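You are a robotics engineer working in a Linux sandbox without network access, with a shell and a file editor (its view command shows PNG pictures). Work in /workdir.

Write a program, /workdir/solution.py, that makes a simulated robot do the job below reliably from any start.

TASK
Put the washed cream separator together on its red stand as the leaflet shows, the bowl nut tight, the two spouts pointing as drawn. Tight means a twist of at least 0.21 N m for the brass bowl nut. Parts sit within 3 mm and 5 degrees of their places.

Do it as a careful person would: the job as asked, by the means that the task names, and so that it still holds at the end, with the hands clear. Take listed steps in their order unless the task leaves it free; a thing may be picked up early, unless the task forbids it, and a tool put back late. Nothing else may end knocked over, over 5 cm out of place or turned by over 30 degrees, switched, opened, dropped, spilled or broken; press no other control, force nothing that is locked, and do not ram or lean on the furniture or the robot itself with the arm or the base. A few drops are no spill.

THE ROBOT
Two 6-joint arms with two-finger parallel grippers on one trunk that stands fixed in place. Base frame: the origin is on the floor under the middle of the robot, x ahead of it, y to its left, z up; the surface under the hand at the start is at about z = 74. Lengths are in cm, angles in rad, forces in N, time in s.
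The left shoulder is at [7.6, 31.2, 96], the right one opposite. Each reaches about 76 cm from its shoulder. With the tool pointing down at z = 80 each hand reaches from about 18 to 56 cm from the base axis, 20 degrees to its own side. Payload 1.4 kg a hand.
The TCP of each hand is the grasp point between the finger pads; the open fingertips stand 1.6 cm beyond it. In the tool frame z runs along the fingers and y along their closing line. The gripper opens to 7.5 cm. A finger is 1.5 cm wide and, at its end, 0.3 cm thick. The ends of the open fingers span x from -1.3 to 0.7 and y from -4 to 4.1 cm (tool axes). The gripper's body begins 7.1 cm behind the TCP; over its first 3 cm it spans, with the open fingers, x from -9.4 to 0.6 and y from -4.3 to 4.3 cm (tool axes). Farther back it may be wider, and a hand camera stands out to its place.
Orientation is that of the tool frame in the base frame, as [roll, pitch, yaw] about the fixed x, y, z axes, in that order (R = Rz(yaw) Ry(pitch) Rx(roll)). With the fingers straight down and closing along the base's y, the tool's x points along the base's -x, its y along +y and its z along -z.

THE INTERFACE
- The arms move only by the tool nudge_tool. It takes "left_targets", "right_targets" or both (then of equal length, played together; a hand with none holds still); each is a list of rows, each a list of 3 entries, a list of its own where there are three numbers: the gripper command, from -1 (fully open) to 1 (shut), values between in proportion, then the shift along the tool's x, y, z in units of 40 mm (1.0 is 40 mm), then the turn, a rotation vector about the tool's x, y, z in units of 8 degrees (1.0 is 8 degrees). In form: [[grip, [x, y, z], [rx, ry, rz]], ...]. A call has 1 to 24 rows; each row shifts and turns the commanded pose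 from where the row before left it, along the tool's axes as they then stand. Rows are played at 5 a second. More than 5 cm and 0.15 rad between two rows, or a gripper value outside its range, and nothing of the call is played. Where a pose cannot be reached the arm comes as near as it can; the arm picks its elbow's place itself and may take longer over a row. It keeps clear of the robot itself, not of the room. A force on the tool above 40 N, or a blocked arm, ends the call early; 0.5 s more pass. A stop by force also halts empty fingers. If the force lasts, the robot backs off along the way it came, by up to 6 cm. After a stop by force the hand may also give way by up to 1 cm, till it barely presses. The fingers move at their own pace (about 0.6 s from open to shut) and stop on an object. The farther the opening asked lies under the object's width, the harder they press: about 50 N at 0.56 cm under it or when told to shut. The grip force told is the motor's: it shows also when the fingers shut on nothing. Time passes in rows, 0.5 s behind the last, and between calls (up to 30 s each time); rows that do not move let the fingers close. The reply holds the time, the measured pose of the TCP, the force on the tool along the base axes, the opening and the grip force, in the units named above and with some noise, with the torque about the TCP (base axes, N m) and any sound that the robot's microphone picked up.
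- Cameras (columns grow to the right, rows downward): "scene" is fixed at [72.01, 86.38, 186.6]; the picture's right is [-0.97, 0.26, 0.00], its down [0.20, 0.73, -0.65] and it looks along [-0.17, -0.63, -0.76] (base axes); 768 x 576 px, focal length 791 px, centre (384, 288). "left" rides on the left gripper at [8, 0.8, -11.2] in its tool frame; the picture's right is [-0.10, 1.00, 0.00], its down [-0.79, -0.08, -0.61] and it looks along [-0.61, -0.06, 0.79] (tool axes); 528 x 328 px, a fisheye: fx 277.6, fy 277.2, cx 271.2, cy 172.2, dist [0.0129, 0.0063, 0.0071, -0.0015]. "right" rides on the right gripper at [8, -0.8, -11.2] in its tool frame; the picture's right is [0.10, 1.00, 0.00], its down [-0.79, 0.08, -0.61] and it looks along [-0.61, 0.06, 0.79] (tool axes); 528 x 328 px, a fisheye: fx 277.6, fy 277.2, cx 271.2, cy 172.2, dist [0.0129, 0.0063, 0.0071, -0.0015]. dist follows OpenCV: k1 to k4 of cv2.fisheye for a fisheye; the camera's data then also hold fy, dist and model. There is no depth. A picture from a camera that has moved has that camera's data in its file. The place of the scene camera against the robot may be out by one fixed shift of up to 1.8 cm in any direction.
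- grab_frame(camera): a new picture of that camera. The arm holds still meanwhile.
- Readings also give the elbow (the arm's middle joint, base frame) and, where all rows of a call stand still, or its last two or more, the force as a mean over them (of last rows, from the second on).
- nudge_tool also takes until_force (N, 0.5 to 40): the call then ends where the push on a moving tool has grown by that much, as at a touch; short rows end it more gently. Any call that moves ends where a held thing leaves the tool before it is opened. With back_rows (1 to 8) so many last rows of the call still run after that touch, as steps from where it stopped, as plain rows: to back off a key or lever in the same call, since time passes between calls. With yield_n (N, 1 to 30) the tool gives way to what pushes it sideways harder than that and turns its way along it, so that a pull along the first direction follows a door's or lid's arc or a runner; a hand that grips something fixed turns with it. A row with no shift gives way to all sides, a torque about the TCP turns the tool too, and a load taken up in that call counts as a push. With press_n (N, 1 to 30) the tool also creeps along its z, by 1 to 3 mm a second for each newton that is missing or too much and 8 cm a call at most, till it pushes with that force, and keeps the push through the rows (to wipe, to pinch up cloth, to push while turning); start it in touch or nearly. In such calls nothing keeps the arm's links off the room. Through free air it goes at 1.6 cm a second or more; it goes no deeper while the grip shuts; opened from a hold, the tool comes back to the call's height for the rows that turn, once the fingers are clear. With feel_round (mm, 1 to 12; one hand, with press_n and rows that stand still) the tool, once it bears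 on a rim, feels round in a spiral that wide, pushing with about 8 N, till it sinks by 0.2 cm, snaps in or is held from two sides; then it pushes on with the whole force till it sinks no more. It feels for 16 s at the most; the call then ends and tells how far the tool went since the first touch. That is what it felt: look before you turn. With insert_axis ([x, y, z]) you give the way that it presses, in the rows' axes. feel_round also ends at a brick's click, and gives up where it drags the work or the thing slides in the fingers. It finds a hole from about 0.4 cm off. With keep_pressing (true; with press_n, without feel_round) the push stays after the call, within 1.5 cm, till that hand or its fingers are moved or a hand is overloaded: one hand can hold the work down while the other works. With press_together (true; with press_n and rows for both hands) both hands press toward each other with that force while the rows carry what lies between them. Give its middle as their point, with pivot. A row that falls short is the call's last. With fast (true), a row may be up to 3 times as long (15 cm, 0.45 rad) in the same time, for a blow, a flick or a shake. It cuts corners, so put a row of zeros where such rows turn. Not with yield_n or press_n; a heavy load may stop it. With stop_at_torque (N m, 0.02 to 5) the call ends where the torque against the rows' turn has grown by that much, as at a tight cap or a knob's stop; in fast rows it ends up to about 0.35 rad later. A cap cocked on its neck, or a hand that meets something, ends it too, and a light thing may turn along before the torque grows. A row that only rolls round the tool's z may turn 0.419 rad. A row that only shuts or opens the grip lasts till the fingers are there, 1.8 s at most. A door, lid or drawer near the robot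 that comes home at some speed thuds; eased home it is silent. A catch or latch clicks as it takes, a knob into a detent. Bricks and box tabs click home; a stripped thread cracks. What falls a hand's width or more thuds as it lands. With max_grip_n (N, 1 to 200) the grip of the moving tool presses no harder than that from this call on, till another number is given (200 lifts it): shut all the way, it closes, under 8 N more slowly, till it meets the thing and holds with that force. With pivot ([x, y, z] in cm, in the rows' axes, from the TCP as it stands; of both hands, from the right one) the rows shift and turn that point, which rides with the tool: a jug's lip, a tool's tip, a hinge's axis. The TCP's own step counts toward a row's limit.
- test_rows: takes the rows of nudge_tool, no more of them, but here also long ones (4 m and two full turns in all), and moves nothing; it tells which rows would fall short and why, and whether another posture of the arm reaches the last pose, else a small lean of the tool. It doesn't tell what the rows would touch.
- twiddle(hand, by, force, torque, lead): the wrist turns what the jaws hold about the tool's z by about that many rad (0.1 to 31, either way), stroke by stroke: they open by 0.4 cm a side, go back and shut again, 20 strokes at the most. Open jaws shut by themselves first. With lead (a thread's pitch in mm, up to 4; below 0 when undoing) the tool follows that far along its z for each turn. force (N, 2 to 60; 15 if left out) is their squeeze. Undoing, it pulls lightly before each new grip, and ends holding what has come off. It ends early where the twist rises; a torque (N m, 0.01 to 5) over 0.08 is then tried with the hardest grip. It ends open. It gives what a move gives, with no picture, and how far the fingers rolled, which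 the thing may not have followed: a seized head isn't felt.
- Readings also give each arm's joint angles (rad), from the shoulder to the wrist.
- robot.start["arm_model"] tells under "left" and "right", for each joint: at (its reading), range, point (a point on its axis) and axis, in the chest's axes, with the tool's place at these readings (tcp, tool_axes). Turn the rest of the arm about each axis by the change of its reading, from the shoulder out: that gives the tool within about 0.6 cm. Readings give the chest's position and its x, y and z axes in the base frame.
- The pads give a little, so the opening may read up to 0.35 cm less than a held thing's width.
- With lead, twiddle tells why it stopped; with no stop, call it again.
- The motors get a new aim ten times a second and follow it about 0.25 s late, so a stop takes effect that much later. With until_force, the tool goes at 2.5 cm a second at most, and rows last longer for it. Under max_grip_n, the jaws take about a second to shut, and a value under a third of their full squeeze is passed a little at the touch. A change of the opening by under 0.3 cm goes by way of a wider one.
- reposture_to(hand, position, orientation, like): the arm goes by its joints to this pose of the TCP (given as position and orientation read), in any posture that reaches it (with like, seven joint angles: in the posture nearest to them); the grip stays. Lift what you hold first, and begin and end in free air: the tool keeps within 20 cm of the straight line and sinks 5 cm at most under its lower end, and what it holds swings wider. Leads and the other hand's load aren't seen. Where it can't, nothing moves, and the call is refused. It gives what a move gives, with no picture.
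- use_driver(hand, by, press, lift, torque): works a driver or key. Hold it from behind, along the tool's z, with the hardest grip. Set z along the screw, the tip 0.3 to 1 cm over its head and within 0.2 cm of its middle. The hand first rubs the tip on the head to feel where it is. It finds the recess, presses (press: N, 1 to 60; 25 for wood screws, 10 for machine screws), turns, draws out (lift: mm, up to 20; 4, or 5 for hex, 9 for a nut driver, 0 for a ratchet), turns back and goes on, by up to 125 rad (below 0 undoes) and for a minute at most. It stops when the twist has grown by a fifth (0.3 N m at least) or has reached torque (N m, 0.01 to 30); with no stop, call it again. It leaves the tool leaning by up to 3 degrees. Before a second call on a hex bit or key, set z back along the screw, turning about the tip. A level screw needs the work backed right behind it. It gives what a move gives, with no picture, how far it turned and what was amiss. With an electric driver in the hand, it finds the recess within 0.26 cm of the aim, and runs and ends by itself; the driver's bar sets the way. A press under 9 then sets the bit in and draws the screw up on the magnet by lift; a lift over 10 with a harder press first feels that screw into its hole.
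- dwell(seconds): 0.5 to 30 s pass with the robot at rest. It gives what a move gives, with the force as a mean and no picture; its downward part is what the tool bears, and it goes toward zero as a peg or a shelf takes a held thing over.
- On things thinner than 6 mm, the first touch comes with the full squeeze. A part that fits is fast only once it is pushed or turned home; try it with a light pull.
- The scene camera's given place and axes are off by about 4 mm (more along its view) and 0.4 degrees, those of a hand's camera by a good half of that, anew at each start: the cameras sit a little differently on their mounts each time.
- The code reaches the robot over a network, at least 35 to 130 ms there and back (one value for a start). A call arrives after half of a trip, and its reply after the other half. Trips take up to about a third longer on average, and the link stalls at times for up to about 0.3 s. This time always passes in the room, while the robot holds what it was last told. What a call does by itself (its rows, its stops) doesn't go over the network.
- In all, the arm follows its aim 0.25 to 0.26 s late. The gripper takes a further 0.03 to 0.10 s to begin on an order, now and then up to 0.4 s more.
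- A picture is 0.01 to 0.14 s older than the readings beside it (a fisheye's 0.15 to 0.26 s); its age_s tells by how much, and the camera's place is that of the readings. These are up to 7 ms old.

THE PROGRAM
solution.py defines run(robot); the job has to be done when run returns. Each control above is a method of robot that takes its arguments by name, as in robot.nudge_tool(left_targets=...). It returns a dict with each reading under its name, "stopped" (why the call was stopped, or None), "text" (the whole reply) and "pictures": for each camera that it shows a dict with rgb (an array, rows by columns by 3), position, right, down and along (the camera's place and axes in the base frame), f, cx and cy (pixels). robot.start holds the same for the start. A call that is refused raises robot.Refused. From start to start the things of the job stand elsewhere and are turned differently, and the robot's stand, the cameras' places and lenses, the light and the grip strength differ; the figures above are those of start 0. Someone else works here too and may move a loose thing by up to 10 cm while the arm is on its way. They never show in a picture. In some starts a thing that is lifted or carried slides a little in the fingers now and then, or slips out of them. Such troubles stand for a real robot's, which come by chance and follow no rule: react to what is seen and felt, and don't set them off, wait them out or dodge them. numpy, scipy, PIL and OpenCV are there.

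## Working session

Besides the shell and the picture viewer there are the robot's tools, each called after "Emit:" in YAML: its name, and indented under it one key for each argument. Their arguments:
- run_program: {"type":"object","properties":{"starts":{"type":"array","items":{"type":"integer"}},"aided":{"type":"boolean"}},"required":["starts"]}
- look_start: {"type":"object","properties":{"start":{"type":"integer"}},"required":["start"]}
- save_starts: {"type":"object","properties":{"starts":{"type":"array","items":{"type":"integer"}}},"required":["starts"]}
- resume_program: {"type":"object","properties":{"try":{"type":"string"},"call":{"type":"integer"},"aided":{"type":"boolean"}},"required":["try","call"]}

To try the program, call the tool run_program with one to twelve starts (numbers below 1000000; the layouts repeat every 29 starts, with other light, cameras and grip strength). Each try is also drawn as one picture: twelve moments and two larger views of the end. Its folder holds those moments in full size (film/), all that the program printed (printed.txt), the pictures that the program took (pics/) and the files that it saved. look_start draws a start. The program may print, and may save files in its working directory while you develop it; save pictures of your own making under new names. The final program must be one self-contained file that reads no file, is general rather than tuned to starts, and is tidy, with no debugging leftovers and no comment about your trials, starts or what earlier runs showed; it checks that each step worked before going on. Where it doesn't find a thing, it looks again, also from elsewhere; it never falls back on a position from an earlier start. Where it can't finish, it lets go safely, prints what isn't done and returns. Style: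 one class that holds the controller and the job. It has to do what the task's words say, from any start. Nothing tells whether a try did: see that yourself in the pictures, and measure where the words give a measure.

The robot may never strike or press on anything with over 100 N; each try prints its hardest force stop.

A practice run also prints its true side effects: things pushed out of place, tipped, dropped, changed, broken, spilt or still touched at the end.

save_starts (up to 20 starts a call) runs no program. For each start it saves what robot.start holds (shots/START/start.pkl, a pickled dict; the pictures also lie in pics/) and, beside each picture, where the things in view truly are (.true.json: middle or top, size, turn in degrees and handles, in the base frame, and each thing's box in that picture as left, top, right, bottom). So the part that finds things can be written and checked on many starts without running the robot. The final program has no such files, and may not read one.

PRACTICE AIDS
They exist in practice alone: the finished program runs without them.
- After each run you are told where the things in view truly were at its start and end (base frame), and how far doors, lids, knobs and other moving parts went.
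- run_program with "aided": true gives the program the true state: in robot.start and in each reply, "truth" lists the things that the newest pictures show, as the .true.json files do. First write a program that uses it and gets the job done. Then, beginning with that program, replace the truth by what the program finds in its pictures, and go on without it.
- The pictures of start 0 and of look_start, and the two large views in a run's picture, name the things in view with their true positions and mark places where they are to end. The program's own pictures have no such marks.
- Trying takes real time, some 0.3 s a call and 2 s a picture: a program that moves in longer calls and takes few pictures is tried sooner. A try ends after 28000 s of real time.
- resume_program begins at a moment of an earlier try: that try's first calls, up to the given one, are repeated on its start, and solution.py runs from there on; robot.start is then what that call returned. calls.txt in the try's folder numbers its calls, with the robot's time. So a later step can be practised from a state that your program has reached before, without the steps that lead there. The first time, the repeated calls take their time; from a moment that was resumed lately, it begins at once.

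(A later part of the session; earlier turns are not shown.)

```bash
cd /workdir; cat src/c_filter.py
```

```text
# ---------------------------------------------------------------- the parts and how they go together

def grip(width, opening, floor, band, force, wall=0.0, slant=0.0, steepest=np.pi / 2, dislike=0.0):
    """A way to hold a part: across its middle, or by its wall at the given radius.

    The fingertips end floor above the part's foot, and the pads bear band above them.
    Tilted by more than steepest, the hand's camera sees too little of the part.
    """
    return Record(width=width, opening=opening, floor=floor, band=band, force=force, wall=wall, slant=slant,
                  steepest=steepest, dislike=dislike)


DISC_GRIPS = (grip(5.35, 7, -.6, .7, 12), grip(5.3, 7, .05, .15, 8, dislike=3))
GRIPS = {
    "base": (grip(1.2, 4, 2.2, 1.4, 200), grip(1.2, 4, 5.6, 1.4, 200)),
    "ring": (grip(6.5, 7.5, .05, .3, 12, steepest=46 * DEG),),
    "holder": (grip(1.78, 4.5, 2.1, 1.1, 20),),
    "silver disc": DISC_GRIPS,
    "brass disc": DISC_GRIPS,
    "hood": (grip(6.4, 7.5, .8, 1, 25), grip(3.38, 5.5, 5.2, .45, 25, dislike=0.3)),
    "nut": (grip(2.86, 4.4, .42, .6, 20),),
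    "white spout": (grip(.32, 1.5, 5.1, .9, 200, wall=5.64),),
    "yellow spout": (grip(.32, 2, 1.9, 1.2, 200, wall=5.64),),
    "chamber": (grip(.32, 2, 1.7, 1.1, 200, wall=5.64),),
    "float": (grip(5.2, 6.6, .85, .65, 15),),
    "tank": (grip(.25, 2.2, 6.2, 1.3, 200, wall=8.25, slant=10.5 * DEG),),
    "plug": (grip(2.16, 4, 7.7, 1, 25, steepest=46 * DEG),),
}
FLANGE_GRIP = grip(6.9, 7.5, .05, .6, 200)
FINGERTIP = np.array([0.5, 0.0, 1.6])
NUT_HOME, NUT_PITCH, NUT_TWIST, NUT_GRIP = 15.1, 0.15, 0.42, 54


def fitting(kind, onto, gates, seat, drop=0.0, turn=None, snug=False, sway=3 * DEG):
    """One step of the leaflet. Heights are those of the part's foot over the table.

    At each gate the part begins to pass something; it is let go drop above its seat.
    turn is the direction of its pipe, counted from that of the stand's label.
    A snug part has to be worked into its seat. Seated, it seems to lean by sway at the most.
    """
    return Record(kind=kind, onto=onto, gates=gates, seat=seat, drop=drop, turn=turn, snug=snug, sway=sway)


LEAFLET = (
    fitting("base", "stand", (8.8,), 7.8),
    fitting("ring", "base", (16.6, 9.0), 8.6, snug=True),
    fitting("holder", "base", (16.6, 14.8), 9.0),
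    *(fitting("silver disc", "base", (16.6, 14.8, 11.9), 9.0 + 0.385 * n, drop=0.5) for n in range(1, 7)),
    fitting("brass disc", "base", (16.6, 14.8), 11.7, drop=0.5),
    fitting("hood", "base", (16.6, 11.8), 9.1),
    fitting("nut", "base", (16.6,), 16.0),
    fitting("white spout", "stand", (16.6, 7.6), 7.0, drop=0.1, turn=-90 * DEG),
    fitting("yellow spout", "white spout", (16.6, 13.6), 13.0, drop=0.1, turn=90 * DEG),
    fitting("chamber", "yellow spout", (17.0,), 16.4, drop=0.1),
    fitting("float", "chamber", (20.0, 18.1), 17.4, drop=0.1),
    fitting("tank", "chamber", (20.0,), 19.4, drop=0.1),
    fitting("plug", "tank", (27.9, 22.3), 20.4, drop=0.3, sway=12 * DEG),
)
NEEDED = Counter(["stand"] + [step.kind for step in LEAFLET])
INNER_PARTS = ("holder", "silver disc", "brass disc")
STACKED_PARTS = ("white spout", "yellow spout", "chamber", "tank")
LARGE_PARTS = (*STACKED_PARTS, "base", "plug")
AWKWARD, IMPOSSIBLE = 3.0, 45.0
TILTS = np.r_[0:45:5, 45:78:2.5] * DEG
BEARINGS = np.arange(36) * 10 * DEG
LOOKOUTS = (((0, 22, 24), (-35, 18, 30), (0, 3, 30), (40, 18, 30)), ((15, 30, 12), (-20, 25, 15), (55, 20, 20)))


def grip_poses(way, short=0.0):
    """The tool in a part's frame for each tilt (and side of a wall), stopping short of its middle by so much."""
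    slope = np.tan(TILTS) + 1e-6
    behind = np.minimum(way.band * slope, 2.2)
    ahead = np.minimum(way.band / slope, np.cos(TILTS) + (way.band - np.sin(TILTS)) * np.tan(42 * DEG - TILTS))
    tips = np.outer((behind - ahead) / 2, heading(0.0)) - way.band * UP
    aside = np.sqrt(max(way.wall ** 2 - short ** 2, 0))
    return np.concatenate([pose([-short, side * aside, way.floor + way.band], spin([-side * way.slant, 0, 0]))
                           @ pose(tips, tool_axes(0, TILTS)) @ pose(-FINGERTIP)
                           for side in ((-1, 1) if way.wall else (0,))])


def lift_for(thing):
    """How far a thing has to rise to come clear of what it lies on."""
    if thing.fitted:
        return thing.fitted.gates[0] + 2 - thing.fitted.seat
    return max(RESTS[thing.kind].height - LOOKS[thing.kind].foot + 1 if thing.kind in RESTS else 0, 2.5)


class Mishap(Exception):
    """A step went wrong and has to be tried again."""


class Unfinished(Exception):
    """The job cannot be finished."""


# ---------------------------------------------------------------- the robot and its job

# The filter's state: for each arm its joint errors, the tilt of its root, the error of its camera's
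# mount, a slack that changes from place to place, and how far a held part has slid in its fingers;
# then the fixed camera's error; then the places of the things.
ARM_SPREAD = np.r_[[1.0 * DEG] * 3, [3 * DEG] * 3, 0, .003, .003, .012, .012, 0, [2.0] * 3, [.4 * DEG] * 3,
                   [.25] * 3, [.3 * DEG] * 3, [.08] * 3, [.13 * DEG] * 3, [0] * 6]
SHIFT, ROOT, MOUNT, SLACK, SLIDE = slice(12, 15), slice(15, 18), slice(18, 24), slice(24, 30), slice(30, 36)
STATE = {"left": slice(0, 36), "right": slice(36, 72), "scene": slice(72, 78)}
SLIDE_SPREAD = np.array([0.2, 0.12, 0.2, 2 * DEG, 4 * DEG, 2 * DEG])
SCENE_SPREAD = np.r_[[1.0] * 3, [.45 * DEG] * 3]


class Assembler:
    """Finds the parts, moves the arms and puts the separator together."""

    def __init__(self, robot):
        self.robot = robot
        self.readings = robot.start
        self.state = np.zeros(STATE["scene"].stop)
        self.spread = np.diag(np.r_[ARM_SPREAD, ARM_SPREAD, SCENE_SPREAD] ** 2)
        self.things = []
        self.rests = []
        self.failures = []
        self.bare_table = np.zeros(len(SPOTS), bool)
        self.arms = {}
        for hand in HANDS:
            reading = self.reading(hand)
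            mount = inverse(reading) @ picture_pose(robot.start["pictures"][hand])
            self.arms[hand] = Record(aim=reading, lead=np.zeros(6), grip=-1.0, mount=mount, looked_from=reading,
                                     held=None, grasp=None, way=None, hold_seen=False, emptied=False)
            # However the joints are off, the fingertips lie close to where they are read.
            nudged = self.tool(hand, errors=1e-4 * np.eye(len(ARM_SPREAD)))
            slopes = np.zeros((3, len(self.state)))
            slopes[:, STATE[hand]] = step_between(reading, nudged)[:, :3].T / 1e-4
            doubt = slopes @ self.spread @ slopes.T + 0.7 ** 2 * np.eye(3)
            self.spread -= self.spread @ slopes.T @ np.linalg.solve(doubt, slopes @ self.spread)

    # ------------------------------------------------------------ where things are

    def reading(self, hand):
        axes = Rotation.from_euler("xyz", self.readings[hand + "_orientation"]).as_matrix()
        return pose(self.readings[hand + "_position"], axes)

    def width(self, hand):
        return self.readings[hand + "_width"]

    def tool(self, hand, reading=None, errors=None):
        """Where the tool truly is when it reads so."""
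        reading = self.reading(hand) if reading is None else reading
        errors = self.state[STATE[hand]] if errors is None else errors
        joints = joints_for(hand, reading)[0]
        bent = arm_chain(hand, joints + joint_errors(hand, joints, errors))[0]
        root = pose(arm_base(hand), spin(errors[..., ROOT])) @ pose(-arm_base(hand))
        return stepped(root @ bent, errors[..., SLACK])

    def joints(self, hand, tool, rounds=12):
        """The joint readings that truly bring the tool to this pose, and the spare reach."""
        errors = self.state[STATE[hand]]
        tool = pose(arm_base(hand), spin(-errors[ROOT])) @ pose(-arm_base(hand)) @ stepped(tool, -errors[SLACK])
        true, spare = joints_for(hand, tool)
        joints, shifted_spare = joints_for(hand, pose(-errors[SHIFT]) @ tool)
        joints = joints - errors[:6]
        for _ in range(rounds):
            joints[..., 2] = np.maximum(joints[..., 2], 0.2)
            joints += 0.7 * (true - joints - joint_errors(hand, joints, errors))
        return joints, np.minimum(spare, 2 * shifted_spare - spare)

    def camera_pose(self, view, errors=None):
        errors = self.state[STATE[view.camera]] if errors is None else errors
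        if view.camera == "scene":
            return stepped(view.given, errors)
        mount = self.arms[view.camera].mount
        return self.tool(view.camera, view.given @ inverse(mount), errors) @ stepped(mount, errors[..., MOUNT])

    def named(self, kind):
        return [thing for thing in self.things if thing.kind == kind]

    def same(self, thing):
        """This record's own entry for a thing out of an imagined scene, or the other way round."""
        return next(other for other in self.things if other.slot == thing.slot)

    def waiting(self, kind):
        """The things of this kind that are still to be fitted, the nearest first."""
        return sorted((thing for thing in self.named(kind) if not thing.fitted),
                      key=lambda thing: min(level_gap(self.place(thing), arm_base(hand)) for hand in HANDS))

    def holder(self, thing):
        return next((hand for hand in HANDS if self.arms[hand].held is thing), None)

    def standing(self):
        return [thing for thing in self.things if not self.holder(thing)]

    def place(self, thing):
        return self.state[thing.slot]

    def hold(self, hand, errors=None):
        """The pose of the held part in the tool's frame."""
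        errors = self.state[STATE[hand]] if errors is None else errors
        return stepped(np.eye(4), errors[..., SLIDE]) @ self.arms[hand].grasp

    def thing_pose(self, thing):
        """The pose of a thing's foot; its x runs toward its label or pipe."""
        hand = self.holder(thing)
        return self.tool(hand) @ self.hold(hand) if hand else pose(self.place(thing), spin(thing.yaw * UP))

    def fade(self, hand, part, kept, spread):
        """Keeps only this share of what is known about a part of an arm's state, and adds this doubt."""
        slot = np.arange(len(self.state))[STATE[hand]][part]
        self.state[slot] *= kept
        self.spread[slot] *= kept
        self.spread[:, slot] *= kept
        self.spread[slot, slot] += spread ** 2

    def add_thing(self, kind, place, spread):
        size = len(self.state)
        thing = Record(kind=kind, slot=slice(size, size + 3), shape=SHAPES[kind], yaw=0.0, yaw_doubt=np.pi,
                       wobble=0.0, home=place, fitted=None, seated=None, guided=False, tries=0,
                       resting=kind in RESTS and place[2] > TABLE + 1)
        self.state, self.spread = np.pad(self.state, (0, 3)), np.pad(self.spread, (0, 3))
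        self.things.append(thing)
        self.set_place(thing, place, spread)
        return thing

    def forget(self, thing):
        self.things = [other for other in self.things if other is not thing]

    def set_place(self, thing, place, spread, carrier=None):
        """Starts a thing's place anew; standing on a carrier, it shares the doubt about that one's place."""
        self.state[thing.slot] = place
        self.spread[thing.slot] = self.spread[carrier.slot] if carrier else 0
        self.spread[:, thing.slot] = self.spread[:, carrier.slot] if carrier else 0
        self.spread[thing.slot, thing.slot] += np.diag(np.square(spread))

    def doubt(self, thing, aside, height=0.0):
        """Allows for a thing having been shifted by about so much."""
        self.spread[thing.slot, thing.slot] += np.diag([aside, aside, height]) ** 2

    def assume(self, thing, target):
        """Notes that a thing has left its place, and with a target that it now stands there."""
        if thing.resting:
            self.rests.append((RESTS[thing.kind], np.r_[self.place(thing)[:2], TABLE]))
        thing.resting, thing.seated, thing.guided = False, None, False
        thing.fitted = target.step if target and target.carrier else None
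        if target:
            doubt = (0.07, 0.07, 0.15) if target.carrier else (0.5, 0.5, 0.15)
            self.set_place(thing, [*self.centre(target)[:2], TABLE + target.seat], doubt, target.carrier)

    def imagined(self):
        """A copy of the scene as it is known, to try out later steps on."""
        twin = copy(self)
        twin.state, twin.spread, twin.rests = self.state.copy(), self.spread.copy(), list(self.rests)
        twin.things = [copy(thing) for thing in self.things]
        return twin

    def all_rests(self):
        """The shapes and places of the pegs and rails, whether their parts are still on them or not."""
        return self.rests + [(RESTS[t.kind], np.r_[self.place(t)[:2], TABLE]) for t in self.things if t.resting]

    # ------------------------------------------------------------ learning from pictures

    def behind_arms(self, view, points):
        """Which points are out of the picture, or behind an arm."""
        eye = view.pose[:3, 3]
        hidden = ~in_picture(view, project(view, points))
        lengths = norm(points - eye)[:, None]
        for hand, (tool, width) in view.hands.items():
            if hand == view.camera:
                to_tool = inverse(tool)
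                hidden |= behind_gripper(width, transform(to_tool, points), transform(to_tool, eye)[0])
            else:
                centres, radii = view.spheres[hand]
                along = (points - eye) / lengths @ (centres - eye).T
                aside = ((centres - eye) ** 2).sum(1) - along ** 2
                hidden |= ((aside < (radii + 0.3) ** 2) & (along > 0) & (along < lengths)).any(1)
        return hidden

    def hidden(self, view, points, but):
        """Which points are out of sight, not counting what this thing hides."""
        eye, hidden = view.pose[:3, 3], self.behind_arms(view, points)
        others = [other for other in self.things if other is not but]
        heights, radii = np.array([(other.shape.height, other.shape.radius) for other in others]).reshape(-1, 2).T
        frames = np.array([self.thing_pose(other) if self.holder(other) else pose(self.place(other))
                           for other in others]).reshape(-1, 4, 4)
        middles = frames[:, :3, 3] + frames[:, :3, 2] * heights[:, None] / 2 - eye
        near = dot(middles, middles) - (unit(points - eye) @ middles.T) ** 2 < radii ** 2 + heights ** 2 / 4
        for k in np.flatnonzero(near.any(0)):
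            chosen, back = near[:, k] & ~hidden, inverse(frames[k])
            hidden[chosen] = behind_turned(others[k].shape, transform(back, points[chosen]), transform(back, eye)[0])
        return hidden

    def tracer(self, view, thing):
        """A function that gives the visible outline of this thing at a pose."""
        def trace(frame):
            eye = transform(inverse(frame), view.pose[:3, 3])[0]
            points, directions = turned_outline(thing.shape, eye, 3 * norm(eye) / view.focal[0])
            points, directions = transform(frame, points), directions @ frame[:3, :3].T
            seen = ~self.hidden(view, points, thing) & ((points[:, 2] > TABLE + 4.2) | (thing.kind != "plug"))
            return points[seen], directions[seen]
        return trace

    def absorb(self, view, fit, slopes, spread):
        """Updates the filter from a fit whose guess depended on the state by slopes and had this covariance."""
        gain = self.spread @ slopes.T @ np.linalg.inv(spread)
        self.state = self.state + gain @ fit.step
        self.spread = self.spread - gain @ (spread - fit.covariance) @ gain.T
        self.locate(view)

    def locate(self, view):
        """Sets where the camera and the arms were when the picture was taken."""
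        view.pose = self.camera_pose(view)
        view.hands = {hand: (self.tool(hand, reading), width) for hand, (reading, width) in view.readings.items()}
        view.spheres = {hand: arm_spheres(hand, *view.hands[hand])[:2] for hand in HANDS}

    def camera_slopes(self, view, point):
        """How a body at this point seems to shift and turn in the view as the state changes."""
        errors = self.state[STATE[view.camera]]
        moves = step_between(view.pose, self.camera_pose(view, errors + 1e-4 * np.eye(len(errors)))) / 1e-4
        moves[:, :3] += cross(moves[:, 3:], point - view.pose[:3, 3])
        slopes = np.zeros((6, len(self.state)))
        slopes[:, STATE[view.camera]] = -moves.T
        return slopes

    def measure(self, view, thing):
        """Fits a thing's outline near where it is believed to be; None if too little shows or is known."""
        frame, hand = self.thing_pose(thing), self.holder(thing)
        slopes = self.camera_slopes(view, frame[:3, 3])
        if hand:
            errors = self.state[STATE[hand]] + 1e-4 * np.eye(len(ARM_SPREAD))
            nudged = self.tool(hand, errors=errors) @ self.hold(hand, errors)
            slopes[:, STATE[hand]] += step_between(frame, nudged).T / 1e-4
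        else:
            slopes[:3, thing.slot] = np.eye(3)
        away = frame[:3, 3] - view.pose[:3, 3]
        depth = 0.01 * away @ away / view.focal[0] / np.sqrt(thing.shape.radius) + 0.002
        noise = np.diag(np.r_[[0.015 + 0.2 * norm(away) / view.focal[0]] * 3,
                              [0.5 * DEG + thing.wobble] * 2, 0.5 * DEG] ** 2)
        noise[:3, :3] += np.outer(unit(away), unit(away)) * (4 * depth) ** 2
        if hand == view.camera:  # a slender part hardly shows how it swings toward the camera
            _, hinge, _, tcp = view.hands[hand][0][:3].T
            slender = max(thing.shape.height / thing.shape.radius - 3, 0)
            swing = 0.7 * DEG * slender * np.r_[cross(hinge, frame[:3, 3] - tcp), hinge]
            noise += np.outer(swing, swing)
        spread = slopes @ self.spread @ slopes.T + noise
        across = cross(np.eye(3), unit(away))
        doubt = np.sqrt(np.linalg.eigvalsh(across @ spread[:3, :3] @ across.T)[-1])
        if doubt > 0.5 * thing.shape.radius + 0.3 and thing.kind != "stand" and hand != view.camera:
            return None
        fit = fit_outline(view, self.tracer(view, thing), frame, spread)
        if fit is None or fit.points < 30 + 30 * min(doubt, 2):
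            return None
        fit.slopes, fit.prior, fit.good = slopes, spread, fit.score > 0.28 + 0.05 * min(doubt, 1) and fit.surprise < 25
        return fit

    def sight(self, view, thing):
        """Looks for a thing where it is believed to be; True if it is there, None if out of sight."""
        fit = view.fits[thing.slot.start] = self.measure(view, thing)
        if fit and fit.good:
            self.absorb(view, fit, fit.slopes, fit.prior)
        return fit and bool(fit.good)

    def sight_mark(self, view, thing):
        """Measures which way a thing's label or pipe points; True if it shows."""
        frame, eye = self.thing_pose(thing), view.pose[:3, 3]

        def marks(frames):
            eyes = transform(inverse(frames), eye)[:, 0]
            mark = mark_outline(thing.kind, eyes)
            points, _, on, beside = transform(frames, mark)
            hidden = behind_turned(thing.shape, mark[0].reshape(-1, 3), np.repeat(eyes, mark.shape[2], 0))
            shown = ~(hidden | self.hidden(view, points.reshape(-1, 3), thing)).reshape(len(frames), -1)
            return points, mark[1] @ np.swapaxes(frames[:, :3, :3], 1, 2), on, beside, shown

        def trace(frame):
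            points, directions, _, _, shown = marks(frame[None])
            return points[shown], directions[shown]

        turns = wrap(np.arange(240) * 1.5 * DEG)
        frames = frame @ pose(axes=spin(turns[:, None] * UP))
        points, directions, on, beside, shown = marks(frames)
        pixels, normals, _ = outline_in(view, points.reshape(-1, 3), directions.reshape(-1, 3))
        colours = colour_map(view, "brass" if thing.kind == "yellow spout" else "white")
        merits = (edge_strength(view, pixels, normals).reshape(shown.shape)
                  + 0.6 * (sample(colours, project(view, on)) - sample(colours, project(view, beside))))
        merits = (merits * shown).mean(1)
        expected = np.abs(turns) < 3 * thing.yaw_doubt + 4 * DEG
        if shown[0].mean() > 0.7 and merits.max() > merits[expected].max() + 0.25:
            thing.yaw_doubt, expected = np.pi, True
        best = np.argmax(merits * expected)
        spread = np.diag(np.r_[[0.04] * 3, 0.4 * DEG, 0.4 * DEG, 3 * DEG] ** 2)
        fit = merits[best] > 0.6 and fit_outline(view, trace, frames[best], spread)
        if not fit or fit.score < 0.35:
            return False
        turn, doubt = wrap(azimuth(fit.pose[:3, 0]) - azimuth(frame[:3, 0])), fit.covariance[5, 5] + (0.6 * DEG) ** 2
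        gain = thing.yaw_doubt ** 2 / (thing.yaw_doubt ** 2 + doubt)
        thing.yaw, thing.yaw_doubt = thing.yaw + gain * turn, max(np.sqrt(gain * doubt), 0.5 * DEG)
        if self.holder(thing):
            self.arms[self.holder(thing)].grasp @= pose(axes=spin(gain * turn * UP))
        return True

    def sight_held(self, view):
        """Measures how the held part lies in the fingers, even if it has slid or swung; True if it is seen there."""
        hand, held = view.camera, self.arms[view.camera].held
        state, spread, best = self.state, self.spread, Record(merit=0, fit=None, state=self.state, spread=self.spread)
        way = self.arms[hand].way
        sinks = np.arange(0, min(2.1, held.shape.height - way.floor if way.floor > 0 else 0.1))
        guesses = [(0, 0, 0.5)] + [(sink, swing, 2) for swing in (0, -16, 16, -34, 34) for sink in sinks]
        for sink, swing, looseness in guesses:
            self.state, self.spread = state.copy(), spread.copy()
            self.state[STATE[hand]][SLIDE] += np.r_[-sink * self.tool(hand)[2, :3], 0, swing * DEG, 0]
            self.fade(hand, SLIDE, 1, looseness * SLIDE_SPREAD)
            fit = self.measure(view, held)
            merit = (fit.score - 0.2 - 0.04 * (looseness + sink)) * np.sqrt(fit.points) if fit and fit.good else 0
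            if merit > best.merit:
                best = Record(merit=merit, fit=fit, state=self.state, spread=self.spread)
            if merit and fit.score > 0.45 + 0.05 * looseness:
                break
        self.state, self.spread, view.fits[held.slot.start] = best.state, best.spread, best.fit
        if best.fit:
            self.absorb(view, best.fit, best.fit.slopes, best.fit.prior)
        return bool(best.fit)

    def find_fingers(self, view):
        """Learns from the fingers in the picture how the camera sits on its hand."""
        hand = view.camera
        tool = self.tool(hand)
        points, directions = finger_outline(self.width(hand))
        slopes = self.camera_slopes(view, tool[:3, 3])
        slopes[:, :STATE[hand].start + MOUNT.start] = slopes[:, STATE[hand].start + MOUNT.stop:] = 0
        spread = slopes @ self.spread @ slopes.T + np.diag(np.r_[[0.02] * 3, [0.3 * DEG] * 3] ** 2)
        fit = fit_outline(view, lambda frame: (transform(frame, points), directions @ frame[:3, :3].T), tool, spread)
        if fit.score > 0.3:
            self.absorb(view, fit, slopes, spread)

    def take_view(self, camera, picture=None):
        """Takes a picture; an arm's slack is the less known the farther it has moved."""
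        view = make_view(picture or self.robot.grab_frame(camera=camera)["pictures"][camera])
        view.camera = camera
        view.readings = {hand: (self.reading(hand), self.width(hand)) for hand in HANDS}
        if camera in HANDS:
            arm = self.arms[camera]
            moved = step_between(arm.looked_from, self.reading(camera))
            arm.looked_from = self.reading(camera)
            kept = np.exp(-norm(moved[:3]) / 25 - norm(moved[3:]) - 0.02)
            self.fade(camera, SLACK, kept, np.sqrt(1 - kept ** 2) * ARM_SPREAD[SLACK])
        self.locate(view)
        return view

    def examine(self, view, things):
        """Measures the places of these things, and again if that has shifted the camera far."""
        spread = self.spread
        for _ in range(3):
            self.spread = spread
            self.locate(view)
            before = view.pose
            for thing in sorted(things, key=lambda t: (t.kind != "stand", -t.shape.radius)):
                if norm(self.thing_pose(thing)[:3, 3] - view.pose[:3, 3]) < view.focal[0] / 3.6:
                    view.found[thing.slot.start] = self.sight(view, thing)
            if norm(step_between(before, view.pose)[3:]) < 1.2 * DEG:
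                break
        for thing in things:
            if seen(view, thing) and thing.kind in ("stand", *PIPES):
                self.sight_mark(view, thing)

    def look(self, camera, also=()):
        """Takes a picture and learns from it where arm, held part and the things in view are.

        The inner parts of the bowl look too much alike to serve as landmarks, unless they are asked for.
        """
        view = self.take_view(camera)
        held = self.arms[camera].held if camera in HANDS else None
        if held:
            view.found[held.slot.start] = self.sight_held(view)
        elif camera in HANDS and self.width(camera) > 7.3:
            self.find_fingers(view)
        self.examine(view, [thing for thing in self.things if thing is not held
                            and not (thing.fitted and thing.kind in INNER_PARTS and thing not in also)])
        if held and held.kind in PIPES and seen(view, held):
            self.sight_mark(view, held)
        return view
```

```bash
cd /workdir; cat src/d_find.py src/e_plan.py
```

```text
    # ------------------------------------------------------------ finding things

    def discover(self, view, kind, place):
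        """Adds a thing that this view shows at this place; it shares the doubt about that camera."""
        self.locate(view)
        thing = self.add_thing(kind, place, (0.4, 0.4, 0.03))
        ray = place - view.pose[:3, 3]
        slopes = (np.outer(ray / ray[2], UP) - np.eye(3)) @ self.camera_slopes(view, place)[:3]
        slopes[:, thing.slot] = np.eye(3)
        self.spread[thing.slot] = slopes @ self.spread
        self.spread[:, thing.slot] = self.spread @ slopes.T
        return thing

    def agreement(self, views, source, kind, place):
        """How much all the views that show this place look like a thing of this kind standing there."""
        shape, total, weight = SHAPES[kind], 0.2, 0.5
        nearby = place + np.mgrid[-0.6:0.7:0.15, -0.6:0.7:0.15, :1].reshape(3, -1).T
        for view in views:
            if view is source or (any(view.found.values()) and any(source.found.values())):
                shown = 1 - self.hidden(view, place + surface_points(shape, 30) + 0.1 * UP, None).mean()
                sharpness = view.focal[0] / norm(place - view.pose[:3, 3])
                share = np.clip(4 * shown - 2.4, 0, 1) * np.clip(sharpness / 2 - 1.4, 0, 1)
                if share > 0:
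                    total += share * likeness(view, colour_map(view, LOOKS[kind].colour), shape, nearby).max()
                    weight += share
        return total / weight

    def is_free(self, kind, near, places):
        free = level_gap(places, places if near is None else near) < 16
        for other in self.standing():
            free &= level_gap(places, self.place(other)) > SHAPES[kind].radius + other.shape.radius - 0.6
        return free

    def missing(self, kind):
        return NEEDED[kind] - len(self.named(kind))

    def search(self, views, kinds=LOOKS, least=0.58, near=None):
        """Adds the missing things that these views show, anywhere or within reach of a shove from near."""
        finds = []
        for view in views:
            for other in views:
                self.locate(other)
            for kind in filter(self.missing, kinds):
                for foot in {LOOKS[kind].foot} if near is None else {LOOKS[kind].foot, 0}:
                    places = likely_places(view, kind, foot, partial(self.is_free, kind, near))
                    finds += [(self.agreement(views, view, kind, find.place), kind, view, find.place)
                              for find in places[:2 * self.missing(kind) + 3] if find.merit > least]
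            # Plain cases are settled at once; doubtful ones wait for all the views.
            sure = least if view is views[-1] else 0.76
            for merit, kind, source, place in sorted(finds, key=lambda find: -find[0]):
                if merit > sure and self.missing(kind) and self.is_free(kind, near, place):
                    thing = self.discover(source, kind, place)
                    for other in sorted(views, key=lambda other: other is not source):
                        self.examine(other, [thing])

    def note_bare_table(self, view):
        pixels = project(view, SPOTS)
        green = sample(colour_map(view, "table"), pixels[None])[0] > 0.5
        self.bare_table |= green & ~self.behind_arms(view, SPOTS)

    def look_round(self, lookouts):
        """Pictures from each hand, at these swings from the stand's direction, tilts and stand-offs."""
        views = []
        for hand in HANDS:
            stands = [self.place(stand) for stand in self.named("stand")] or [np.array([48.0, 0, TABLE])]
            way = stands[0] - arm_base(hand)
            for swing, tilt, standoff in lookouts:
                swing = max(azimuth(way) * SIDE[hand] + swing * DEG, -65 * DEG)
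                goal = self.around(hand, swing, np.clip(np.hypot(*way[:2]) - standoff, 27, 45), 101, tilt * DEG)
                if self.risk(hand, goal[None], 7.5)[0] < 0.9:
                    self.travel(hand, goal, rest=3)
                    views.append(self.look(hand))
            self.park(hand)
        return views

    def survey(self):
        """Finds the stand and the parts."""
        views = [self.take_view("scene", self.robot.start["pictures"]["scene"])]
        for hand in HANDS:
            self.park(hand)
        views.append(self.look("scene"))
        self.search(views, ["stand"])
        self.search(views, ["chamber", "yellow spout", "float"], least=0.7)
        views += self.look_round(LOOKOUTS[0])
        self.search(views)
        for view in views:
            self.note_bare_table(view)
        self.loose("stand")

    def find_again(self, view, thing):
        """Searches for a thing that this view missed, and for any neighbours that went with it."""
        views, near = [view, self.look("scene")], self.place(thing).copy()
        for other in self.standing():
            sightings = [seen(each, other) for each in views]
            if other is thing or (False in sightings and True not in sightings and not other.fitted):
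                self.forget(other)
        self.search(views, near=near)

    def approach(self, point, standoff=12):
        """Points the hand that gets there best at a place, so that its camera sees it from close by."""
        standoffs = standoff + np.array([0, 8, 16])[:, None, None]
        tools = pose(point, tool_axes(BEARINGS[:, None], TILTS[:13:2])) @ pose(-standoffs[..., None] * UP)
        wishes = 0.05 * standoffs + 0.4 * TILTS[:13:2]
        costs = np.array([penalty(self.risk(hand, tools, 7.5, carrying=None, alone=True)) + wishes
                          + 0.3 * wrap(bearing_of(tools) - azimuth(point - arm_base(hand))) ** 2
                          + 0.01 * level_gap(self.tool(hand)[:3, 3], point) for hand in HANDS])
        side, *best = np.unravel_index(costs.argmin(), costs.shape)
        hand = HANDS[side]
        self.park(OTHER[hand])
        self.arms[hand].grip = -1.0
        self.travel(hand, tools[tuple(best)], rest=3)
        return hand

    def look_near(self, place):
        """Searches for missing things round a place."""
        for hand in HANDS:
            self.park(hand)
        self.search([self.look("scene"), self.look(self.approach(place, 22))], near=place)

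    def loose(self, kind):
        """The things of this kind that are still to be fitted; looks from elsewhere until there is one."""
        for lookouts in (None, *LOOKOUTS):
            if lookouts:
                self.search(self.look_round(lookouts) + [self.look("scene")], least=0.5)
            if self.waiting(kind):
                return self.waiting(kind)
        raise Unfinished(f"the {kind} is nowhere to be seen")

    # ------------------------------------------------------------ planning

    def gaps(self, points, but=None, table=True):
        """How far points are from the things, their rests and the table."""
        x, y, z = points.reshape(-1, 3).T.copy()
        gaps = z - (TABLE if table else 0)
        standing = [thing for thing in self.standing() if thing is not but]
        for shape, place in [(thing.shape, self.place(thing)) for thing in standing] + self.all_rests():
            near = np.flatnonzero((np.abs(y - place[1]) < shape.radius + 7) & (z < place[2] + shape.height + 7))
            radii = np.hypot(x[near] - place[0], y[near] - place[1])
            gaps[near] = np.minimum(gaps[near], gap_to(shape, radii, z[near] - place[2]))
        gaps = gaps.reshape(points.shape[:-1])
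        for thing in standing:
            if thing.kind in PIPES:
                axis, radius = PIPES[thing.kind]
                gaps = np.minimum(gaps, gap_to_spheres(points, transform(self.thing_pose(thing), axis), radius))
        return gaps

    def risk(self, hand, tools, opening, carrying=False, alone=False):
        """How close each pose comes to the arm's limits or to an obstacle: 0 is well clear, 1 just passable."""
        joints, spare = self.joints(hand, tools, rounds=4)
        margin = np.minimum(joints - JOINT_LOW, JOINT_HIGH - joints).min(-1)
        risk = np.max([closeness(margin, 0.05, 0.3), closeness(joints[..., 2], 0.33, 0.8),
                       closeness(spare, 0.4, 3)], 0)
        reachable = risk < 2
        tools, arm, other = tools[reachable], self.arms[hand], OTHER[hand]
        centres, radii, is_finger = arm_spheres(hand, tools, opening)
        least, ample = np.where(is_finger, 0.03, 0.5), np.where(is_finger, 0.4, 2.0)
        if carrying is not False:
            least, ample = least + 0.4, ample + 2.5
        if carrying:
            load = transform(tools @ self.hold(hand), outer_points(arm.held.kind))
            centres = np.concatenate([centres, load], -2)
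            radii, least, ample = (np.pad(v, (0, load.shape[-2]), constant_values=fill)
                                   for v, fill in ((radii, 0.2), (least, 0.4), (ample, 3)))
        outside = norm(np.maximum(np.maximum(PLATFORM[0] - centres, centres - PLATFORM[1]), 0))
        own_root = level_gap(transform(tools, np.array([8, 0, -11.6]))[..., 0, :], arm_base(hand))
        terms = [closeness(self.gaps(centres) - radii, least, ample).max(-1, initial=0),
                 closeness(outside - radii, 0, 2).max(-1, initial=0), closeness(own_root, 9, 13), risk[reachable]]
        if not alone:
            terms.append(crowding(centres, radii, arm_spheres(other, self.tool(other), self.width(other))))
        risk[reachable] = np.max(terms, 0)
        return risk

    def target(self, step, spot=None):
        """Where a step's part is to go: onto its carrier, or for the time being onto a spot of the table."""
        stand = self.named("stand")[0]
        target = Record(**vars(step), step=step, spot=spot, carrier=(self.named(step.onto) or [stand])[0],
                        yaw=None if step.turn is None else stand.yaw + step.turn)
        if spot is not None:
            target.seat, target.drop = spot[2] - TABLE, max(0.1, step.drop)
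            target.gates = (max(RESTS[step.kind].height if step.kind in RESTS else 0, target.seat + 1),)
            target.carrier, target.yaw, target.snug = None, None, False
        target.heights = TABLE + np.array([target.seat + target.drop, target.gates[0] + 2])
        return target

    def centre(self, target):
        """The middle of a target. Stacked parts have play, which is used to keep them over the stand."""
        if target.carrier and target.kind in STACKED_PARTS:
            return (self.place(target.carrier) + self.place(self.named("stand")[0])) / 2
        return self.place(target.carrier) if target.carrier else target.spot

    def station_cost(self, hand, centre, heights, turns, grips, opening):
        """What it costs to have a part at these heights over centre, for each of its turns and each grip."""
        places = np.array([(*centre[:2], height) for height in heights])
        tools = pose(places[:, None, None], spin(turns[:, None] * UP)[:, None]) @ grips
        risk = self.risk(hand, tools, opening, alone=True).max(0)
        askew = wrap(bearing_of(tools[0]) - azimuth(centre - arm_base(hand)))
        return penalty(risk) + 0.08 * askew ** 2

    def plan(self, thing, target):
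        """The best hand and grip with which to take a thing to a target, and which way the hand then points."""
        place, best = self.place(thing), Record(cost=np.inf)
        turn = 0.0 if target.yaw is None else target.yaw - thing.yaw
        left_to_turn = np.abs(wrap(BEARINGS - BEARINGS[:, None]))[..., None] * (target.yaw is not None)
        for short in (0.0, 1.0, 2.0, 3.0):
            for hand, way in product(HANDS, GRIPS[thing.kind]):
                if short > way.wall / 2.5 + 0.1 or level_gap(place, arm_base(hand)) > 82:
                    continue
                grips = grip_poses(way)
                rise = max(lift_for(thing), thing.shape.height - way.floor + 1)
                taking = self.station_cost(hand, place, place[2] + np.array([0, rise]), BEARINGS,
                                           grip_poses(way, short), way.opening)
                putting = self.station_cost(hand, self.centre(target), target.heights, BEARINGS + turn, grips,
                                            way.opening)
                for failure in self.failures:
                    if (failure.thing.kind, failure.hand) == (thing.kind, hand):
                        taking += 0.4 * (np.abs(wrap(BEARINGS - failure.bearing)) < 15 * DEG)[:, None]
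                tilts = np.resize(TILTS, len(grips))
                costs = (taking[:, None] + putting + 0.4 * (tilts - 30 * DEG) ** 2 + 1.5 * (tilts > way.steepest)
                         + 0.5 * short + way.dislike + 0.5 * (left_to_turn > 0.01) + 0.6 * left_to_turn)
                bearing, _, index = np.unravel_index(costs.argmin(), costs.shape)
                if costs.min() < best.cost:
                    best = Record(cost=costs.min(), hand=hand, thing=thing, way=way, bearing=BEARINGS[bearing],
                                  approach=grip_poses(way, short)[index], grip=grips[index])
            if best.cost < 2:
                break
        return best

    def free_spots(self, thing):
        """Spots of bare table with room for this thing and the fingers, the handiest first."""
        self.note_bare_table(self.look("scene"))
        bare = np.pad(self.bare_table.reshape(SPOT_GRID).astype(np.uint8), 1)
        room = cv2.distanceTransform(bare, cv2.DIST_L2, 0)[1:-1, 1:-1].ravel() - thing.shape.radius
        span = np.hypot(*outer_points(thing.kind)[:, :2].T).max()
        clearance = np.min([self.gaps(SPOTS + height * UP, thing, table=False) for height in (1, 4)], 0) - span
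        reach = np.array([np.abs(level_gap(SPOTS, arm_base(hand)) - 42) for hand in HANDS])
        costs = reach.min(0) + 0.2 * reach.max(0) - 2 * np.minimum(clearance, 6)
        spots = []
        for index in np.argsort(costs):
            if room[index] > 1 and clearance[index] > 1.5 and all(level_gap(SPOTS[index], s) > 8 for s in spots):
                spots.append(SPOTS[index])
        return spots[:10]

    def plan_relay(self, thing, step, later, spots):
        """The best of these spots to take a thing to first; later is the scene when its turn comes."""
        best = Record(cost=np.inf)
        for spot in spots:
            twin, target = later.imagined(), self.target(step, spot)
            twin.assume(twin.same(thing), target)
            onward = twin.plan(twin.same(thing), twin.target(step)).cost
            if onward < AWKWARD:
                plan = self.plan(thing, target)
                if plan.cost + onward < best.cost:
                    best = Record(cost=plan.cost + onward, plan=plan, target=target)
        return best

    def best_yaw(self, hand, target):
        """The yaw at which the part, as it lies in the fingers, is best put down, and what that costs."""
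        arm = self.arms[hand]
        offsets = np.arange(-180, 180, 5) * DEG
        costs = self.station_cost(hand, self.centre(target), target.heights, offsets + (target.yaw or 0),
                                  inverse(self.hold(hand))[None], arm.way.opening)[:, 0]
        wishes = (target.yaw is not None) * (0.8 * (np.abs(offsets) > 0.01) + 0.6 * np.abs(offsets))
        best = np.argmin(costs + wishes)
        return offsets[best] + (target.yaw or 0), costs[best]

    def plan_turning(self, base, nut):
        """The best way for one hand to steady the bowl by its flange while the other turns the nut in strokes."""
        best, way, turns = Record(cost=np.inf), GRIPS["nut"][0], spin(BEARINGS[:, None] * UP)[:, None]
        grips = grip_poses(way)[::2]
        for short, hand in product((0.0, 0.7, 1.4, 2.1), HANDS):
            if best.cost < 3 + short and hand == HANDS[0]:
                break
            holds = pose(self.place(base), turns) @ grip_poses(FLANGE_GRIP, short)[-2:]
            holding = self.risk(OTHER[hand], np.array([holds, holds @ pose(-5 * UP)]), 7.5, alone=True).max(0)
            tools = pose(np.r_[self.place(base)[:2], TABLE + NUT_HOME], turns) @ grips
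            turning = self.risk(hand, np.array([tools, raised(tools, 3)]), way.opening, alone=True).max(0)
            centres, radii, _ = arm_spheres(hand, tools[turning < 1.2], way.opening)
            for hold, risk in zip(holds[holding < 1.5], holding[holding < 1.5]):
                if penalty(risk) + 1.5 * short > best.cost:
                    continue
                risks = turning.copy()
                near = crowding(centres, radii, arm_spheres(OTHER[hand], hold, 7.5))
                risks[turning < 1.2] = np.maximum(turning[turning < 1.2], near)
                for steps in range(2, 13):
                    worst = np.max([np.roll(risks, k, 0) for k in range(steps + 1)], 0)
                    costs = penalty(risk) + 1.5 * short + 2 * penalty(worst) + 12 / steps
                    start, index = np.unravel_index(costs.argmin(), costs.shape)
                    if costs.min() < best.cost:
                        best = Record(cost=costs.min(), hand=hand, hold=pose(-self.place(base)) @ hold,
                                      grip=grips[index], start=BEARINGS[start], stroke=BEARINGS[steps])
        return best

    def route(self, hand, start, goal):
        """The legs of the safest short way between two poses, and its highest risk."""
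        base, top = arm_base(hand), max(start[2, 3], goal[2, 3])

        def drawn_in(end, height, back):
            out = (end[:3, 3] - base) * [1, 1, 0]
            back = np.clip(norm(out) - 30, 0, back)
            return pose((height - end[2, 3]) * UP - back * unit(out)) @ end

        def leg(first, last, swung=False):
            key = first.round(4).tobytes(), last.round(4).tobytes(), swung
            if key not in known:
                poses = sweep(hand, first, last) if swung else line(first, last)
                known[key] = Record(poses=poses, length=leg_length(poses), risks=None)
            return known[key]

        known, routes = {}, []
        for rise, back, manner in product((0, 3, 6, 10, 15), (0, 5, 12, 25, 99), ("slant", "upright", "low")):
            first, last = (drawn_in(end, rise + (min(top, max(end[2, 3], 98)) if manner == "low" else top), back)
                           for end in (start, goal))
            over_start, over_goal = (drawn_in(end, top + rise if manner == "upright" else end[2, 3], 0)
                                     for end in (start, goal))
            middle = leg(first, last, back == 99)
            legs = [leg(start, over_start), leg(over_start, first), middle, leg(last, over_goal), leg(over_goal, goal)]
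            routes.append([part for part in legs if part.length > 0.01] or [middle])
        best = Record(cost=np.inf)
        for legs in sorted(routes, key=lambda legs: sum(part.length for part in legs)):
            cost = 0.05 * sum(part.length for part in legs)
            for part in sorted(legs, key=lambda part: (part.risks is None, part.length)):
                if part.risks is None and cost < best.cost:
                    poses = part.poses[::int(np.clip(36 / (part.length + 0.1), 1, 4))]
                    part.risks = self.risk(hand, poses, self.width(hand), carrying=self.arms[hand].held and True)
                cost += np.inf if part.risks is None else part.length * penalty(part.risks).mean()
            if cost < best.cost:
                best = Record(cost=cost, legs=[part.poses for part in legs],
                              risk=max(part.risks.max() for part in legs))
        return best
```

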